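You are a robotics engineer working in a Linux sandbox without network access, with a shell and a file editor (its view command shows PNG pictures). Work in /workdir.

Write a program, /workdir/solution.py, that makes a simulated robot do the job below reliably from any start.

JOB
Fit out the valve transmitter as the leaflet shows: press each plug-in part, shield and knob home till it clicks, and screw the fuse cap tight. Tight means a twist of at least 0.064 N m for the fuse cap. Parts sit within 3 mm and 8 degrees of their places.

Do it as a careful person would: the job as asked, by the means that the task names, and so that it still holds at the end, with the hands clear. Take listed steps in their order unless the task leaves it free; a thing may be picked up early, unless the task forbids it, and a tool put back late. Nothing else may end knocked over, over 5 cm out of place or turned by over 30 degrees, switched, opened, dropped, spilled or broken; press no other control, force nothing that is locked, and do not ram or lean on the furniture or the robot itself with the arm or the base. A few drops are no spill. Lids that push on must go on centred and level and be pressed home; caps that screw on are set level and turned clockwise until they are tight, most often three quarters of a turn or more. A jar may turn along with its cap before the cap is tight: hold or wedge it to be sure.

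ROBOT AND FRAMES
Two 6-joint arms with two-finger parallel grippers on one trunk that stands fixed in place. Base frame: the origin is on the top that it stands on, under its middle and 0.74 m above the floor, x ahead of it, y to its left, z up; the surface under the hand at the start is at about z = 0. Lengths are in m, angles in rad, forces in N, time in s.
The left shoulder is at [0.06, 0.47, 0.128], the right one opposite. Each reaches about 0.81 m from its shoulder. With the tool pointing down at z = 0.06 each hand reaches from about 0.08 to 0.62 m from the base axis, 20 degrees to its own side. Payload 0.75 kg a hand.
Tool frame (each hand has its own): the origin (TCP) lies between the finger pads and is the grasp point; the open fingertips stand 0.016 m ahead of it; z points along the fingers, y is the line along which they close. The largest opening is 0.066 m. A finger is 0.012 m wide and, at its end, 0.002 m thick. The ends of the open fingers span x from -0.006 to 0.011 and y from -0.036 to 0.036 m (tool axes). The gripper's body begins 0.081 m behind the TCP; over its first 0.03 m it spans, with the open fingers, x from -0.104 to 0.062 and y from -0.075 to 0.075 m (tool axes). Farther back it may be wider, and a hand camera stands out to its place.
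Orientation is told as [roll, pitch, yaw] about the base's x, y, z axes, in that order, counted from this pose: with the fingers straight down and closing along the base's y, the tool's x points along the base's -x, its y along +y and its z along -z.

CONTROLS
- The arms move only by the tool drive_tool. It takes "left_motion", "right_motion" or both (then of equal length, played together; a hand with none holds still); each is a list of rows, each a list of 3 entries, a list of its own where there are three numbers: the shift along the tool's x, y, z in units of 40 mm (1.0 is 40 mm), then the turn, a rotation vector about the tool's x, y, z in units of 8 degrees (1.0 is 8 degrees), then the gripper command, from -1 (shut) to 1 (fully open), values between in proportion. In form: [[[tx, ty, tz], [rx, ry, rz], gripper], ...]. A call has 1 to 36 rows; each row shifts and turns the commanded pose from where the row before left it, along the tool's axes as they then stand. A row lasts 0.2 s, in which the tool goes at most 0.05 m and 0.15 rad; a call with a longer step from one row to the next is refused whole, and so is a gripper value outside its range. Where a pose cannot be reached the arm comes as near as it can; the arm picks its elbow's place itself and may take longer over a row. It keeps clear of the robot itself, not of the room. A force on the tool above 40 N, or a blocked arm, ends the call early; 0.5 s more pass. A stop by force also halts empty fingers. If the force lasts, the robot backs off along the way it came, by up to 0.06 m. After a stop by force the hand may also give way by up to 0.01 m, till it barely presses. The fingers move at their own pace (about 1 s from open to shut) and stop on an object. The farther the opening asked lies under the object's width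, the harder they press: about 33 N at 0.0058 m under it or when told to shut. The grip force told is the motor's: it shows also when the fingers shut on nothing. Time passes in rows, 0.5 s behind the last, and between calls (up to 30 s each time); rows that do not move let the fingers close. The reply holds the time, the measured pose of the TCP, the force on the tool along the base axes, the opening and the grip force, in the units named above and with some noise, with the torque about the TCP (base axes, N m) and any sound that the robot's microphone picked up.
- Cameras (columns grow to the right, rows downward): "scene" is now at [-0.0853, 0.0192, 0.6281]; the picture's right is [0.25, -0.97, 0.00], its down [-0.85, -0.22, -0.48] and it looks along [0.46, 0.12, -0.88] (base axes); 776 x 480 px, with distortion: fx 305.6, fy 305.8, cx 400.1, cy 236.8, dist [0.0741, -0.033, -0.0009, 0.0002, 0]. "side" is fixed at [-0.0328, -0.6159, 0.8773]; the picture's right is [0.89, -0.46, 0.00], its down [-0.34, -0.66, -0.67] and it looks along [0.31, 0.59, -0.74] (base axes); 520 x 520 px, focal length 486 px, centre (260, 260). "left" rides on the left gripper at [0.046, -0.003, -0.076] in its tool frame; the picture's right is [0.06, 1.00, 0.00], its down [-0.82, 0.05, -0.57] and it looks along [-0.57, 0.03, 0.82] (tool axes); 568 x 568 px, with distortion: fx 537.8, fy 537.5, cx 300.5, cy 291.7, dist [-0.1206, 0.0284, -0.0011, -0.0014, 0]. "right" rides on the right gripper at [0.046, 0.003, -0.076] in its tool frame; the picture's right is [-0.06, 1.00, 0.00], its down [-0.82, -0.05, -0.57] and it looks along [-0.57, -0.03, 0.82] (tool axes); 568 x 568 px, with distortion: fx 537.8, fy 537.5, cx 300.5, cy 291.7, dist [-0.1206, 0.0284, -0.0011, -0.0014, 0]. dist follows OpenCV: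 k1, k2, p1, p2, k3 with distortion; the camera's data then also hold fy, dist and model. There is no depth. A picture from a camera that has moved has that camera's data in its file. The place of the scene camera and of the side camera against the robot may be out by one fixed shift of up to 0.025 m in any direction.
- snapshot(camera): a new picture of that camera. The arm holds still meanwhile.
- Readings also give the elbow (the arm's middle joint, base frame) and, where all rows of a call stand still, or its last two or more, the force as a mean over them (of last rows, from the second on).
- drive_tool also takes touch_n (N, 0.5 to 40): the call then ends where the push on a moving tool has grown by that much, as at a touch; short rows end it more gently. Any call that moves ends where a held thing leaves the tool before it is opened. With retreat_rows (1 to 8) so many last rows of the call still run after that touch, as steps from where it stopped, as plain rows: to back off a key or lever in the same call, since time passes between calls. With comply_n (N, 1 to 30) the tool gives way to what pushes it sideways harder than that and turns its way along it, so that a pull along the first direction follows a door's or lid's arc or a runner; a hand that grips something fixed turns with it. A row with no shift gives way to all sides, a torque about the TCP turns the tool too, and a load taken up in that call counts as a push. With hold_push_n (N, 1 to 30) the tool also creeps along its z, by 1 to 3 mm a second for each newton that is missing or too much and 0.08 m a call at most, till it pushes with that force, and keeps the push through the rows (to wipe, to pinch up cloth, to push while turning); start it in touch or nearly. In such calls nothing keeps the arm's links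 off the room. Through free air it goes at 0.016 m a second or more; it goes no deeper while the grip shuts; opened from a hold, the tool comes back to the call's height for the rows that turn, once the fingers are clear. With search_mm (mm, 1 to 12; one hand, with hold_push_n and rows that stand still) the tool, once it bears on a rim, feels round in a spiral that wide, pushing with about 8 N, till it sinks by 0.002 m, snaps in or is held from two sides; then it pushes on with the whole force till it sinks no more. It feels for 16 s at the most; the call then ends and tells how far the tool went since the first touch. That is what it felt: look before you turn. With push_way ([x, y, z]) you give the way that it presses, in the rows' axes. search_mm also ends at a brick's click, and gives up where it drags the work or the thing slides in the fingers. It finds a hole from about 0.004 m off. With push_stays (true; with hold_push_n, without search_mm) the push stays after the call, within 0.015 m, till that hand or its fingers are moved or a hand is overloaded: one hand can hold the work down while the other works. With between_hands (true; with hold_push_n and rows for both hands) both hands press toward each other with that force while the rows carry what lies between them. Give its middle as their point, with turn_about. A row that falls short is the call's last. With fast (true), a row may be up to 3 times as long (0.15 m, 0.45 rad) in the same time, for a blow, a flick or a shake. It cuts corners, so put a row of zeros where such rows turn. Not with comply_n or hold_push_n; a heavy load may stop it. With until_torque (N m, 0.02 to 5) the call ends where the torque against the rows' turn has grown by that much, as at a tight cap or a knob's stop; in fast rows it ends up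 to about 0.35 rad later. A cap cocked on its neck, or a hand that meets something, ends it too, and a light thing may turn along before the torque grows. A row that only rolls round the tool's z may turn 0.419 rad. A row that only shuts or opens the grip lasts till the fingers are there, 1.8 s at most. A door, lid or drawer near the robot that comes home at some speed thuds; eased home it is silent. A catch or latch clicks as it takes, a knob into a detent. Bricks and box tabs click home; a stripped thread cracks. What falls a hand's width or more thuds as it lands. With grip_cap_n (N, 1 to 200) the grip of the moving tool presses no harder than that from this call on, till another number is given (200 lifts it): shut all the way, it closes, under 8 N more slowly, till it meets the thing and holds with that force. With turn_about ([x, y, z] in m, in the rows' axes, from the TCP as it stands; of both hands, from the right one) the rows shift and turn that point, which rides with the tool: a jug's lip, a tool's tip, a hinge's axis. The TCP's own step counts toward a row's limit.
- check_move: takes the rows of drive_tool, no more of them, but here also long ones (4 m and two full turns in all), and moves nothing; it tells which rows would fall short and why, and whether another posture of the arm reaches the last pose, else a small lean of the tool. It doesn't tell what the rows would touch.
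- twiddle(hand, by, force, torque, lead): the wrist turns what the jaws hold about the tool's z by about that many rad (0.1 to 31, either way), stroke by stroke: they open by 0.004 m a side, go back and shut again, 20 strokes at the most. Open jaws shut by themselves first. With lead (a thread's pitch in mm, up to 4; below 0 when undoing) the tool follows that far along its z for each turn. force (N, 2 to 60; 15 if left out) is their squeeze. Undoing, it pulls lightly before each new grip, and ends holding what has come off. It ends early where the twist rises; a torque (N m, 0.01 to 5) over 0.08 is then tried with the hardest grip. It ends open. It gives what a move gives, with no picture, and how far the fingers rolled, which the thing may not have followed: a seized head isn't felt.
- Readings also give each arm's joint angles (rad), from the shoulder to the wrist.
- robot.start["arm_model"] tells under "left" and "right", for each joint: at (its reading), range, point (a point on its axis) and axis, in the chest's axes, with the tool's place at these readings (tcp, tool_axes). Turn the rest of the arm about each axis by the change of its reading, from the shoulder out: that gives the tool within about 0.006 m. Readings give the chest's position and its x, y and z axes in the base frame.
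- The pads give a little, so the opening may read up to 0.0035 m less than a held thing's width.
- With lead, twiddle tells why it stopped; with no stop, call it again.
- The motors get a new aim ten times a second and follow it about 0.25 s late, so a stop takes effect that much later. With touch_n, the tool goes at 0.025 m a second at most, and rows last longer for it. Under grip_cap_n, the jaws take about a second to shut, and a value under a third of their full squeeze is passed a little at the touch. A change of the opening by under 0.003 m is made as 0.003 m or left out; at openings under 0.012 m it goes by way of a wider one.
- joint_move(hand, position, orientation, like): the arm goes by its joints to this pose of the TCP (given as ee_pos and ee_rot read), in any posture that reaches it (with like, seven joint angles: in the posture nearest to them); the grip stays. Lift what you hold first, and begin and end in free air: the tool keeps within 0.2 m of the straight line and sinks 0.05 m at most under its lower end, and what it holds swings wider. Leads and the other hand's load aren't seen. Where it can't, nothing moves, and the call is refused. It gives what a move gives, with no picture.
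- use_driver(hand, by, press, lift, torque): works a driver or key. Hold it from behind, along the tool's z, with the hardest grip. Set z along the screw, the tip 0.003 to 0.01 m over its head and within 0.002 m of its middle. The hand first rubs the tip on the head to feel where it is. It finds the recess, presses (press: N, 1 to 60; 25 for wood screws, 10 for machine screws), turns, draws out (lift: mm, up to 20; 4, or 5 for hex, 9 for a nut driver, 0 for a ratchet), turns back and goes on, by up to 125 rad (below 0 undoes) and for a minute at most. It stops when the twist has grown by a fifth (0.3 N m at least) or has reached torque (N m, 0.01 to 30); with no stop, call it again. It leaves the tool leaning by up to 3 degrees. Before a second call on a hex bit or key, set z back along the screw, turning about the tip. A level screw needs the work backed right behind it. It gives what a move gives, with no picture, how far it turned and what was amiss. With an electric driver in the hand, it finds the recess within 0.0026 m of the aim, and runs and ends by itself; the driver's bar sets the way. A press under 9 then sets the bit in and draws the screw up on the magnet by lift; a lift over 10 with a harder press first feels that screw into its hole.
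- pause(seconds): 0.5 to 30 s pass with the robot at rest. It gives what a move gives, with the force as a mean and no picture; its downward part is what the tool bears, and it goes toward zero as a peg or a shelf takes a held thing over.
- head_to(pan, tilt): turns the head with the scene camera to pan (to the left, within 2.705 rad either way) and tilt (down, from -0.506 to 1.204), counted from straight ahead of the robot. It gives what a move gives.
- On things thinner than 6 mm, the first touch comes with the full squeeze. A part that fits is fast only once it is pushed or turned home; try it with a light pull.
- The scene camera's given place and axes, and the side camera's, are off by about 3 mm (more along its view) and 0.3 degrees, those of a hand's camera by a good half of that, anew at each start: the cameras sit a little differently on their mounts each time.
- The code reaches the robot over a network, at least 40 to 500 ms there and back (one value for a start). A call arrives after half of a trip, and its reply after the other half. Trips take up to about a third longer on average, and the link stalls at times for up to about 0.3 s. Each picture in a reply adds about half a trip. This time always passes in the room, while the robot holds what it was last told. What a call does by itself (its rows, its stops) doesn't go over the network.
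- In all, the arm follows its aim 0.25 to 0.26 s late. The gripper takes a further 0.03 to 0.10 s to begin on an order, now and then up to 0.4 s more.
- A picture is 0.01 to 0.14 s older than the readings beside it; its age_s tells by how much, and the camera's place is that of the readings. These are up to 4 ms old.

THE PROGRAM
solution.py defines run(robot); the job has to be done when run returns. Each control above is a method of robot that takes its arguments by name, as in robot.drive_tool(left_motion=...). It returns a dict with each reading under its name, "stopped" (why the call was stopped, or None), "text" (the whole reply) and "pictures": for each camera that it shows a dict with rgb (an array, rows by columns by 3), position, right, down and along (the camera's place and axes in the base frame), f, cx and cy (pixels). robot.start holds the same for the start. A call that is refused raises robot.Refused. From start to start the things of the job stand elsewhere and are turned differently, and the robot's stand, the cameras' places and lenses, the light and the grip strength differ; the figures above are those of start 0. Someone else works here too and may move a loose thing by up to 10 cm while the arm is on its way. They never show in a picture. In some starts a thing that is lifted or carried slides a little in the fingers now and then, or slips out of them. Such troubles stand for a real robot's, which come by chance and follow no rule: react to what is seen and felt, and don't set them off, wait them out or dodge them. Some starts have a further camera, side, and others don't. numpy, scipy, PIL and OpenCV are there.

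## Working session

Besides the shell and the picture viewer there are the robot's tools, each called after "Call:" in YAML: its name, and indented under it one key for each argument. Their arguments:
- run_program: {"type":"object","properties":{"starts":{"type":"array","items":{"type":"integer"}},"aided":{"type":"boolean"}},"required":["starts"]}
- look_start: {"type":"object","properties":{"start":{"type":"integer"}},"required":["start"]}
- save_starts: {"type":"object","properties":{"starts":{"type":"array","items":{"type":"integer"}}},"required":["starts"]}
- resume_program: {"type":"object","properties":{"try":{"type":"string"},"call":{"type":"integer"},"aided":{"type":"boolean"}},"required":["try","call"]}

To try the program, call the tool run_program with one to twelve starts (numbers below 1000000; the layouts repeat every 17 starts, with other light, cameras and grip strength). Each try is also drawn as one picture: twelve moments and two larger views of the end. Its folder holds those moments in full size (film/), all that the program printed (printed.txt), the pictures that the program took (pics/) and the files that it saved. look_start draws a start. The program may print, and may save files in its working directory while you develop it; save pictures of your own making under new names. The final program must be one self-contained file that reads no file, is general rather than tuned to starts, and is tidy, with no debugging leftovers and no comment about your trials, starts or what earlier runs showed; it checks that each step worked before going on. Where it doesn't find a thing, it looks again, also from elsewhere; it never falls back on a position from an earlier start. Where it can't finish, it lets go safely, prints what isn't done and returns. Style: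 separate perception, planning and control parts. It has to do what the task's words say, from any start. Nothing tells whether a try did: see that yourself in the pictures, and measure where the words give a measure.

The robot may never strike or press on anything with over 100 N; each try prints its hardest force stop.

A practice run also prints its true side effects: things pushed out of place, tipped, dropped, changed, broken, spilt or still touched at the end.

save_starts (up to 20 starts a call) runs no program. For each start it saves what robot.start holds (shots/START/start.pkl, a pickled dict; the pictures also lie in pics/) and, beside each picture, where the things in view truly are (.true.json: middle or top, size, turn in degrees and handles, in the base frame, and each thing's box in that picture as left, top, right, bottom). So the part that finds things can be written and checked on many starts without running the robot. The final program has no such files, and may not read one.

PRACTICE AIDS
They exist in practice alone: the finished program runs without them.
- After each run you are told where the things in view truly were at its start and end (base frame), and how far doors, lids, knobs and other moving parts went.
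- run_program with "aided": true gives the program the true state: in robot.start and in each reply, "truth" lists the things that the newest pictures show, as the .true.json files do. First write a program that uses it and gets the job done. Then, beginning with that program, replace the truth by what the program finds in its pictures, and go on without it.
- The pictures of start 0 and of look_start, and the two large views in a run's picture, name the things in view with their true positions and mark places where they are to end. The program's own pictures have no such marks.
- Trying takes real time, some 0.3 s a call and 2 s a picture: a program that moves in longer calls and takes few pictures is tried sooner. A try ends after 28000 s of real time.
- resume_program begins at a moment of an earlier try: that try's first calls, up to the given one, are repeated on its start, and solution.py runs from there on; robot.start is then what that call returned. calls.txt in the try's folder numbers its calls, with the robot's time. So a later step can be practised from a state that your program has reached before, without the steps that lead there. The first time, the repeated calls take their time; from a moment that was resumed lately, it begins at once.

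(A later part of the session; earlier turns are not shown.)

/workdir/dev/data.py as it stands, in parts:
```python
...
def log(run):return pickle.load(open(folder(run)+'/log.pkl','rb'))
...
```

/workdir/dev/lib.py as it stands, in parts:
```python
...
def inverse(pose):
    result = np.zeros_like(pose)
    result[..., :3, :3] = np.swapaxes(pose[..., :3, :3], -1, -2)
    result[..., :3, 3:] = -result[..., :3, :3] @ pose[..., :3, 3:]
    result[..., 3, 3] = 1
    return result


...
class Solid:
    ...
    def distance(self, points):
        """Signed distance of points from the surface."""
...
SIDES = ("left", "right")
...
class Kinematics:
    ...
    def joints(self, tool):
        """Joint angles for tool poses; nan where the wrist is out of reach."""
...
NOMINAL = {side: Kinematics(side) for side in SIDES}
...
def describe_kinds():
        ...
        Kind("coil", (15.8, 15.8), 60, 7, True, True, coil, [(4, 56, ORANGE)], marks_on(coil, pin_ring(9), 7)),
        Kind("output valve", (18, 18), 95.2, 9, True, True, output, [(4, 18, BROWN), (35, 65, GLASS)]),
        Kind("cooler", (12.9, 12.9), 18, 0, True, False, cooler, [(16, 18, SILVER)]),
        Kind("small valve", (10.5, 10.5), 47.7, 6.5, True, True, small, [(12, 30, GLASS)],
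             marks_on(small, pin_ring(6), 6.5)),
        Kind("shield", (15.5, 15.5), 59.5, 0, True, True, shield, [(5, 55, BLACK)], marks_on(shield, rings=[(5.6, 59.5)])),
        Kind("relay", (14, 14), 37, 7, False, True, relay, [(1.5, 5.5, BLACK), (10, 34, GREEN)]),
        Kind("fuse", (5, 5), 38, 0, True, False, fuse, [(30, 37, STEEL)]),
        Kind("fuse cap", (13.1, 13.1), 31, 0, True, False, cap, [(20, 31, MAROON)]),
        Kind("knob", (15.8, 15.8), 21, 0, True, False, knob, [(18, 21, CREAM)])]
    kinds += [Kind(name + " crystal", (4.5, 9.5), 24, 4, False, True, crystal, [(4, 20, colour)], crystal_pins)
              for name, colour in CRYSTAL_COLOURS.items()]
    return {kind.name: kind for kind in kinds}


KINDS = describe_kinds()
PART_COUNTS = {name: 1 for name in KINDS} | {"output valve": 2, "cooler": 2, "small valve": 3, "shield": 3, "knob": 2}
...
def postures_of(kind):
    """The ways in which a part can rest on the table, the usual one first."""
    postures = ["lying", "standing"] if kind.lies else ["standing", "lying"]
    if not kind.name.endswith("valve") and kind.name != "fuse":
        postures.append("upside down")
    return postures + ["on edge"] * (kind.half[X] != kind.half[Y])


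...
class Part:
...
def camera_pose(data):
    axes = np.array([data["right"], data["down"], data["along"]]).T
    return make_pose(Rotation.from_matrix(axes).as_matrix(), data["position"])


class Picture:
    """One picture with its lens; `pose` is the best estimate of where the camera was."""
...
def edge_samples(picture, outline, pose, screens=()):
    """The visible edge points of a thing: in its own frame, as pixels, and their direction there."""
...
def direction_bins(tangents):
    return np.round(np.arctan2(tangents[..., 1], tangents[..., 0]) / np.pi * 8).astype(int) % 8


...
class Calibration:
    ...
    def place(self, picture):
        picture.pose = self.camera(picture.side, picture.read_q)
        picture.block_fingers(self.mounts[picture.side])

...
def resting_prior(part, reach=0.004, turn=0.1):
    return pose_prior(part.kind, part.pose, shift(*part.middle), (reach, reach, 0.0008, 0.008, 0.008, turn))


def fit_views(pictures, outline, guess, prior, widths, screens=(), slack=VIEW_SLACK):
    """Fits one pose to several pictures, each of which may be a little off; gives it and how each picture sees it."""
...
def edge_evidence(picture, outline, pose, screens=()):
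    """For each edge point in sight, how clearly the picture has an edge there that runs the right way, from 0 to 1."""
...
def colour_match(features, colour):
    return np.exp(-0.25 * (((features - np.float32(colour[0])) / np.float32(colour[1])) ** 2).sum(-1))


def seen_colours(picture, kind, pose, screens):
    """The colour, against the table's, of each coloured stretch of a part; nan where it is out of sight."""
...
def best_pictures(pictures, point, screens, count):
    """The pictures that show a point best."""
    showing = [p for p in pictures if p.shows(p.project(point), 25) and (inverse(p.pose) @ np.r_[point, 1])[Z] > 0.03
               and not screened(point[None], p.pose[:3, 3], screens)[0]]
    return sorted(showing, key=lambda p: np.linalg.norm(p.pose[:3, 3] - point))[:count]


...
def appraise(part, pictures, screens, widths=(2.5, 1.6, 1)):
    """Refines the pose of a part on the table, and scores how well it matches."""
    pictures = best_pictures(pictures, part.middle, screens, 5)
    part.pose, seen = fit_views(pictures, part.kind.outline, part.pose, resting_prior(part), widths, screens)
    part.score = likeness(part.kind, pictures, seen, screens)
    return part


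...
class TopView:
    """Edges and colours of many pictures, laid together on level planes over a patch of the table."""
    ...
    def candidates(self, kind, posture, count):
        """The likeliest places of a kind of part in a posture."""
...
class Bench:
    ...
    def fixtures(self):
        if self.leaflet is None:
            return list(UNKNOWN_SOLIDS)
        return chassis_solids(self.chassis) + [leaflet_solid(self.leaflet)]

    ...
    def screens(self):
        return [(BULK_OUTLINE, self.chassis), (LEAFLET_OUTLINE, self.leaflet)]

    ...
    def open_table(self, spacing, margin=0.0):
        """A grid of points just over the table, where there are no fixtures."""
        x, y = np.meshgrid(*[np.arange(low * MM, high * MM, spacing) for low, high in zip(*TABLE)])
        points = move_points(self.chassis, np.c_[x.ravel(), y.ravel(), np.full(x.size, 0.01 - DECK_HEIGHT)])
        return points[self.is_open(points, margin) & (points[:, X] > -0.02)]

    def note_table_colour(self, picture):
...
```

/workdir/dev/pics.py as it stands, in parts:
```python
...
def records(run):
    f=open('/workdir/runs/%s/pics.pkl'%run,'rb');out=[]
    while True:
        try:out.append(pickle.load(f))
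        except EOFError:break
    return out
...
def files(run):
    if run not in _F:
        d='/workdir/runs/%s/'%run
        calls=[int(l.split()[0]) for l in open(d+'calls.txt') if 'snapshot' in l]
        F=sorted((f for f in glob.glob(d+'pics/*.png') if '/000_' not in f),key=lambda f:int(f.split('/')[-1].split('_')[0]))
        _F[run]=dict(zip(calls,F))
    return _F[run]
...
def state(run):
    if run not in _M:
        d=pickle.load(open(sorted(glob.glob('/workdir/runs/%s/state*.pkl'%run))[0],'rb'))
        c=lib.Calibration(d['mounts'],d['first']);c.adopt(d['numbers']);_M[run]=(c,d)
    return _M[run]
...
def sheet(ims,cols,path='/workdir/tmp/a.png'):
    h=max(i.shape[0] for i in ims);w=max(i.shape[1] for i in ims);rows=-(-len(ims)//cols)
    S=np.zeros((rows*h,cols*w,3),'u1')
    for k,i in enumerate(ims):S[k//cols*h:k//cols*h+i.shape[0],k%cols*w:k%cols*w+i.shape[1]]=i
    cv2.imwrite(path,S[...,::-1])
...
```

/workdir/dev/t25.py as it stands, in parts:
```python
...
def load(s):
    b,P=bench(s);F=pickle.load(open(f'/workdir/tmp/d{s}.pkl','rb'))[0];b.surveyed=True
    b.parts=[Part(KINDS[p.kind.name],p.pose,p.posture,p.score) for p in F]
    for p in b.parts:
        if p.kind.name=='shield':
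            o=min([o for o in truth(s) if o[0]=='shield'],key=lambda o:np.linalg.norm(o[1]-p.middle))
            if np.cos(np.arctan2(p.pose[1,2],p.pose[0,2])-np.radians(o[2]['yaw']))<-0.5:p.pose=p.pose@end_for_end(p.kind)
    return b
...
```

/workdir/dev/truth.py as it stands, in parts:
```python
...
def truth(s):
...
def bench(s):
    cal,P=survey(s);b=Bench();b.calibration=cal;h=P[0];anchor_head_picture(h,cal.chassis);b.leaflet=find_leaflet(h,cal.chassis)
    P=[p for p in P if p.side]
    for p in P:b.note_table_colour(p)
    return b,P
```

```bash
cd /workdir && python - <<'E'
import sys;sys.path.insert(0,'dev')
import pics,cv2
R=pics.records('027_start7');print(R[0][0]['n'],R[0][3])
import glob
ims=[cv2.imread(f)[...,::-1] for f in sorted(glob.glob('runs/027_start7/o05[56]*'))]
f=pics.files('027_start7');print(list(f.items())[:3],len(f))
pics.sheet(ims,2)
E
```

```text
558 fuse
[(6, '/workdir/runs/027_start7/pics/608_left.png'), (8, '/workdir/runs/027_start7/pics/609_left.png'), (10, '/workdir/runs/027_start7/pics/610_right.png')] 64
```

View /workdir/tmp/a.png

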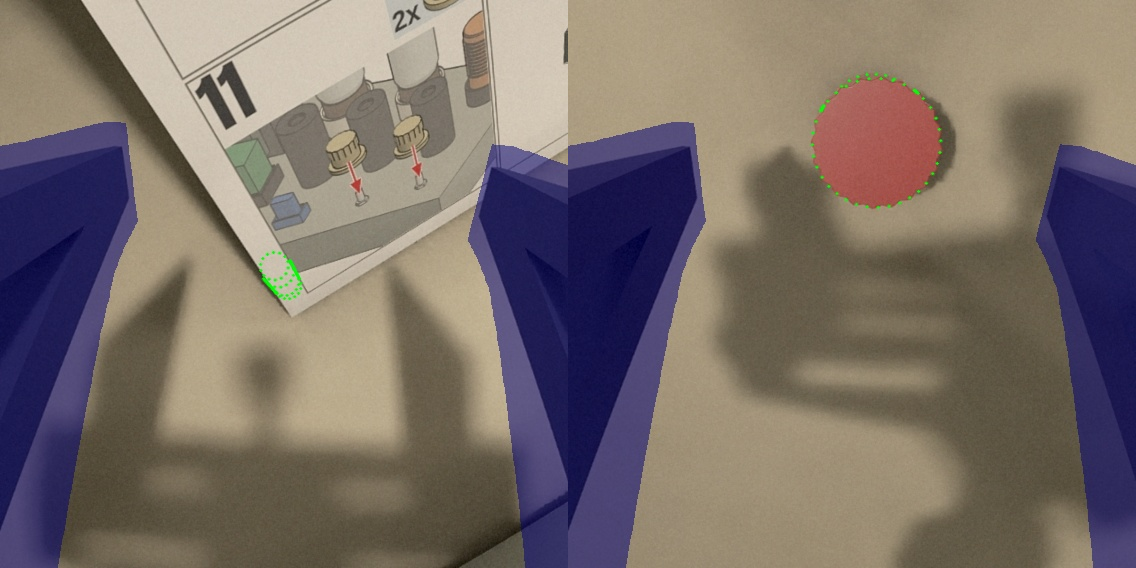

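```bash
cd /workdir; cat dev/truth.py dev/t15.py; ls tmp/*.pkl | tr '\n' ' '
```

```text
from data import *
import json
RUNS={0:(13,0),1:(12,1),2:(13,2),**{s:(14,s) for s in(3,5,6,7,8)},**{s:(17,s) for s in(4,9,10,11,12,13,14,15,16)}}
def survey(s):return pickle.load(open('/workdir/tmp/c%d_%d.pkl'%RUNS[s],'rb'))
NAMES={'anode cooler':'cooler','cartridge fuse':'fuse','tank coil':'coil','antenna relay':'relay','valve shield':'shield'}
def truth(s):
    out=[]
    for f in sorted(glob.glob(f'/workdir/shots/{s%17}/pics/*.true.json')):
        d=json.load(open(f));d=d if isinstance(d,list) else d.get('things',d)
        for t in d:
            if 'centre' not in t:continue
            n=NAMES.get(t['name'],t['name']);c=np.array(t['centre'])
            if not any(n==o[0] and np.linalg.norm(c-o[1])<0.004 for o in out):out.append((n,c,t))
    return out
def bench(s):
    cal,P=survey(s);b=Bench();b.calibration=cal;h=P[0];anchor_head_picture(h,cal.chassis);b.leaflet=find_leaflet(h,cal.chassis)
    P=[p for p in P if p.side]
    for p in P:b.note_table_colour(p)
    return b,P
from truth import *
from mont import *
import time,sys
np.set_printoptions(precision=2,suppress=True,linewidth=200)
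def crop(part,P,sc,size=110):
    p=best_pictures(P,part.middle,sc,1)[0];u=p.project(part.middle);k=size/(1.3*(part.kind.height+20)*1e-3*538/np.linalg.norm(p.pose[:3,3]-part.middle))
    im=show(p);im=cv2.warpAffine(im,np.array([[k,0,size/2-k*u[0]],[0,k,size/2-k*u[1]]]),(size,size),flags=cv2.INTER_CUBIC)
    f=(p.project((part.pose@[0,0,-0.012,1])[:3])-u)*k+size/2;cv2.circle(im,tuple(f.astype(int)),3,(0,255,0),-1);return im
if __name__=='__main__':
  for s in map(int,sys.argv[1:]):
    b,P=bench(s);t=time.time();pts=b.open_table(0.02)
    tv=TopView(P,pts.min(0)[:2],pts.max(0)[:2],b.screens(),b.is_open);T=truth(s)
    F=find_parts(tv,P,b.screens(),PART_COUNTS,[],False);E=[]
    for c in F:
        m=c.middle-c.pose[:3,2]*c.kind.pins/2e3;d=[m-o[1] for o in T if o[0]==c.kind.name]
        if d:E.append(min(d,key=np.linalg.norm)*1e3)
    E=np.array(E);med=np.median(E,0);F.sort(key=lambda c:list(KINDS).index(c.kind.name))
    print(s,len(F),'t %.0f'%(time.time()-t),'shift',med,'res',np.linalg.norm((E-med)[:,:2],axis=1).round(1),'\n   ',np.array([c.score for c in F]))
    pickle.dump((F,[crop(c,P,b.screens(),72) for c in F]),open(f'/workdir/tmp/d{s}.pkl','wb'))
tmp/G.pkl tmp/G2.pkl tmp/G3.pkl tmp/Ms.pkl tmp/c12.pkl tmp/c12_1.pkl tmp/c13_0.pkl tmp/c13_2.pkl tmp/c14_3.pkl tmp/c14_5.pkl tmp/c14_6.pkl tmp/c14_7.pkl tmp/c14_8.pkl tmp/c17_10.pkl tmp/c17_11.pkl tmp/c17_12.pkl tmp/c17_13.pkl tmp/c17_14.pkl tmp/c17_15.pkl tmp/c17_16.pkl tmp/c17_4.pkl tmp/c17_9.pkl tmp/close1.pkl tmp/d0.pkl tmp/d1.pkl tmp/d10.pkl tmp/d11.pkl tmp/d12.pkl tmp/d13.pkl tmp/d14.pkl tmp/d15.pkl tmp/d16.pkl tmp/d2.pkl tmp/d3.pkl tmp/d4.pkl tmp/d5.pkl tmp/d6.pkl tmp/d7.pkl tmp/d8.pkl tmp/d9.pkl tmp/fr.pkl tmp/parts.pkl tmp/s1.pkl tmp/s_12_1.pkl tmp/s_13_0.pkl tmp/s_13_2.pkl tmp/slides.pkl 
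```

```bash
cd /workdir && cat >> dev/truth.py <<'E'
def run_bench(run):
    import pics
    cal,d=pics.state(run);b=Bench();b.calibration=cal;b.leaflet=d['leaflet'];P=[]
    last=pickle.load(open('/workdir/runs/%s/state0.pkl'%run,'rb'))['call']
    for n,f in pics.files(run).items():
        s=f.split('_')[-1][:-4]
        if n>last or s not in SIDES:continue
        j=json.load(open(f[:-3]+'json'));j['rgb']=cv2.imread(f)[...,::-1].copy()
        p=Picture(j,s,NOMINAL[s].joints(camera_pose(j)@inverse(cal.given_mounts[s])),0.066);cal.place(p);b.note_table_colour(p);P.append(p)
    return b,P
def any_bench(name):
    return (bench(int(name)),int(name)) if name.isdigit() else (run_bench(name),int(name.split('start')[1])%17)
E
cat > dev/t33.py <<'E'
from truth import *
import sys,time
for name in sys.argv[1:]:
    (b,P),s=any_bench(name);t=time.time();pts=b.open_table(0.02)
    tv=TopView(P,pts.min(0)[:2]-.02,pts.max(0)[:2]+.02,b.screens(),b.is_open);C=[]
    for kind in KINDS.values():
        for posture in postures_of(kind)[:2]:
            for c in tv.candidates(kind,posture,PART_COUNTS[kind.name]+(6 if posture==postures_of(kind)[0] else 2)):
                r=c.score;appraise(c,P,b.screens());C.append((kind.name,posture,c.pose,r,c.score))
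    pickle.dump(C,open('/workdir/tmp/k%s.pkl'%name,'wb'));print(name,len(C),round(time.time()-t),flush=True)
E
export OMP_NUM_THREADS=1 OPENBLAS_NUM_THREADS=1; cd dev; (python t33.py 024_start7 024_start2 0 1 2 3 4 5 6 7 > ../tmp/a.log 2>&1 &) ; (python t33.py 023_start1 023_start7 8 9 10 11 12 13 14 15 16 > ../tmp/b.log 2>&1 &) ; sleep 240; cat ../tmp/a.log ../tmp/b.log
```

```text
024_start7 134 30
024_start2 134 25
0 134 20
1 134 17
2 134 21
3 134 21
4 134 22
5 134 22
6 134 23
023_start1 134 32
023_start7 134 24
8 134 21
9 134 18
10 134 22
11 134 20
12 134 23
13 134 22
14 134 20
```

```bash
cd /workdir/dev && cat > t34.py <<'E'
from truth import *
import sys
NAMES_=['024_start7','024_start2','023_start1','023_start7']+[str(i) for i in range(17)]
def labelled(name):
    (b,P),s=any_bench(name);C=pickle.load(open('/workdir/tmp/k%s.pkl'%name,'rb'))
    T=[(n,c) for n,c,_ in truth(s)];D=pickle.load(open(f'/workdir/tmp/d{s}.pkl','rb'))[0]
    T+=[(p.kind.name,p.middle) for p in D if p.kind.name in('knob','fuse cap') or not any(n==p.kind.name for n,_ in T)]
    out=[]
    for k,po,pose,r,sc in C:
        p=Part(KINDS[k],pose,po,sc);m=p.middle-pose[:3,2]*p.kind.pins/2e3
        d=[(np.linalg.norm((m-c)[:2]),n) for n,c in T];own=min([x for x,n in d if n==k],default=1)
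        lab='T' if own<0.011 and po==postures_of(p.kind)[0] else 'self' if own<0.05 and min(d)[1]==k else 'on '+min(d)[1] if min(d)[0]<0.045 else 'free'
        out.append((p,lab))
    return b,P,out,T
if __name__=='__main__':
    rows=[]
    for name in NAMES_:
        b,P,L,T=labelled(name);sc=b.screens()
        for p,lab in L:
            if p.score<0.12 and lab!='T':continue
            pics=best_pictures(P,p.middle,sc,5);pose,seen=fit_views(pics,p.kind.outline,p.pose,resting_prior(p),(1,),sc)
            E=[edge_evidence(q,p.kind.outline,w,sc) for q,w in zip(pics,seen)];W=[direction_bins(edge_samples(q,p.kind.outline,w,sc)[2]) for q,w in zip(pics,seen)]
            col=[seen_colours(q,p.kind,w,sc) for q,w in zip(pics,seen)]
            lf=(inverse(b.leaflet)@np.r_[p.middle,1])[:3]*1e3
            rows.append((name,p.kind.name,p.posture,lab,p.score,E,W,col,p.middle,min(s.distance(p.middle*(1,1,0.5)) for s in b.fixtures())))
    pickle.dump(rows,open('/workdir/tmp/cands.pkl','wb'))
E
sleep 45; export OMP_NUM_THREADS=1 OPENBLAS_NUM_THREADS=1; time python t34.py; cat > t35.py <<'E'
import pickle,numpy as np,sys
from lib import *
rows=pickle.load(open('/workdir/tmp/cands.pkl','rb'))
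def colour(r):
    m=[]
    for i,(_,_,c) in enumerate(KINDS[r[1]].colours):
        f=[x[i] for x in r[7] if not np.isnan(x[i,0])];m.append(colour_match(np.median(f,0),c) if f else .4)
    return np.mean(m)
def old(r):return r[4]
def new(r):
    g=[]
    for e,w in zip(r[5],r[6]):
        g+=[(e[w//2==k].mean(),(w//2==k).sum()) for k in range(4) if (w//2==k).sum()>=3]
    if not g:return 0
    g=np.array(g);n=g[:,1].sum();w=np.sqrt(g[:,1])
    return np.exp((np.log(g[:,0]+.03)*w).sum()/w.sum())*n/(n+30)*colour(r)**.5
for k in KINDS:
    for f in (old,new):
        R=[r for r in rows if r[1]==k];T={}
        for r in R:
            if r[3]=='T':key=(r[0],tuple(np.round(r[8][:2]/.03)));T[key]=max(T.get(key,0),f(r))
        t=np.sort(list(T.values()));F=sorted([(f(r),r) for r in R if r[3] not in('T','self')],key=lambda x:-x[0])[:4]
        print('%-12s'%(k if f is old else ''),len(t),t[[0,1,2,len(t)//2]].round(2),'|',' '.join('%.2f(%s %s %s%s)'%(x,r[0][-2:],r[2][:2],r[3][:9],' fx%d'%(r[9]*1e3) if r[9]<.015 else '') for x,r in F))
E
python t35.py
```

```text
coil         27 [0.14 0.16 0.28 0.58] | 
             27 [0.14 0.15 0.18 0.56] | 
output valve 46 [0.2  0.24 0.31 0.53] | 0.23(3 ly on shield) 0.22(14 ly on shield) 0.20(5 ly on shield) 0.19(4 ly on shield)
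             46 [0.17 0.24 0.29 0.54] | 0.21(3 ly on shield) 0.20(14 ly on shield) 0.18(5 ly on shield) 0.17(5 ly on shield)
cooler       42 [0.4  0.42 0.42 0.55] | 0.43(t7 ly on shield) 0.43(5 ly on shield) 0.42(1 ly on shield) 0.42(2 ly on shield)
             42 [0.41 0.41 0.43 0.56] | 0.37(5 ly on shield) 0.34(7 ly on shield) 0.33(15 ly on shield) 0.33(t7 ly on shield)
small valve  69 [0.25 0.3  0.31 0.44] | 0.32(10 ly on output) 0.32(2 ly on output) 0.31(12 ly on output) 0.29(16 ly on output)
             69 [0.25 0.25 0.26 0.44] | 0.31(10 st on relay) 0.29(10 ly on output) 0.28(t7 st on cooler) 0.27(5 st on shield)
shield       76 [0.28 0.37 0.37 0.71] | 0.23(t7 st on cooler)
             76 [0.2  0.2  0.2  0.71] | 0.21(t7 st on cooler)
relay        22 [0.29 0.5  0.52 0.63] | 0.39(4 ly on shield) 0.38(4 ly on shield) 0.38(2 ly on shield) 0.38(t7 ly on shield)
             22 [0.25 0.5  0.52 0.64] | 0.39(10 st on shield) 0.35(10 ly on shield) 0.34(6 st on shield) 0.34(4 ly on shield)
fuse         21 [0.34 0.35 0.36 0.41] | 0.41(t1 st free) 0.37(9 ly on shield) 0.37(15 st on cooler) 0.37(t7 st on output)
             21 [0.33 0.37 0.37 0.45] | 0.38(t1 st free) 0.33(5 st on shield) 0.33(13 st on output) 0.30(12 st free)
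fuse cap     25 [0.23 0.24 0.29 0.6 ] | 0.33(0 st on red cr) 0.31(10 ly on red cr) 0.30(0 ly on red cr) 0.30(10 st on red cr)
             25 [0.22 0.26 0.28 0.61] | 0.34(10 st on red cr) 0.32(0 st on red cr) 0.28(12 st on red cr) 0.28(10 ly on red cr)
knob         47 [0.18 0.18 0.19 0.67] | 0.32(7 ly free fx11) 0.31(0 st on cooler) 0.30(7 ly free fx11) 0.28(6 ly on yellow)
             47 [0.13 0.18 0.19 0.68] | 0.28(0 st on cooler) 0.27(12 st on cooler) 0.26(9 st on cooler) 0.26(11 st on cooler)
red crystal  22 [0.21 0.52 0.53 0.63] | 0.30(6 ly on fuse c) 0.29(0 ly on fuse c) 0.28(t7 ly on fuse c) 0.28(15 ly on fuse c)
             22 [0.16 0.46 0.52 0.65] | 0.28(12 ly on fuse c) 0.27(t7 ly on fuse c) 0.26(t1 ly on fuse c) 0.26(0 ly on fuse c)
yellow crystal 25 [0.15 0.28 0.3  0.6 ] | 0.18(t2 ly free fx12) 0.17(5 ly free fx12) 0.17(0 ly free fx11) 0.17(2 ly free fx12)
             25 [0.09 0.2  0.2  0.58] | 0.10(t1 ly on output) 0.09(5 ly free fx12) 0.09(0 ly free fx13) 0.09(15 ly free fx12)
blue crystal 26 [0.15 0.22 0.23 0.65] | 0.26(14 ly on small ) 0.25(t1 ly on small ) 0.24(10 ly on small ) 0.24(6 ly on small )
             26 [0.09 0.14 0.14 0.65] | 0.24(14 ly on small ) 0.21(0 ly on small ) 0.20(15 ly on small ) 0.19(t1 ly on small )
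real	1m41.613s
user	1m37.612s
sys	0m3.387s
```

```bash
cd /workdir; wc -l src/*; ls dev runs | head -120
```

```text
   121 src/a_geometry.py
   123 src/b_robot.py
    99 src/c_outline.py
   103 src/d_chassis.py
   229 src/e_parts.py
   199 src/f_vision.py
   129 src/h_calibration.py
   296 src/i_detect.py
   107 src/j_hold.py
    82 src/k_bench.py
   155 src/m_paths.py
   100 src/n_views.py
   148 src/o_grasps.py
   210 src/p_routes.py
   181 src/r_arm.py
   197 src/t_crew.py
   315 src/u_handle.py
    75 src/v_cap.py
    97 src/w_job.py
  2966 total
dev:
__pycache__
ba.py
build.py
cal1.py
chas.py
data.py
edge.py
job.py
kin.py
lib.py
mont.py
pics.py
rec.py
resume.txt
sinks.py
state.py
sub.py
t1.py
t10.py
t11.py
t12.py
t13.py
t14.py
t15.py
t16.py
t17.py
t18.py
t19.py
t2.py
t20.py
t21.py
t22.py
t23.py
t24.py
t25.py
t26.py
t27.py
t28.py
t29.py
t3.py
t30.py
t31.py
t32.py
t33.py
t34.py
t35.py
t4.py
t5.py
t6.py
t7.py
t8.py
t9.py
truth.py
v.py
x1.py
x10.py
x11.py
x2.py
x3.py
x4.py
x5.py
x6.py
x7.py
x8.py
x9.py

runs:
002_start3
003_start0
004_start0
005_start1
006_start1
007_start1
008_start1
009_start1
010_start1
011_start1
012_start1
013_start0
013_start2
014_start3
014_start4
014_start5
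014_start6
014_start7
014_start8
015_start4
016_start7
017_start10
017_start11
017_start12
017_start13
017_start14
017_start15
017_start16
017_start4
017_start9
018_start7
019_start7
020_start7
021_start7
022_start14
023_start1
023_start7
024_start2
024_start7
025_start2
026_start2
027_start7
```

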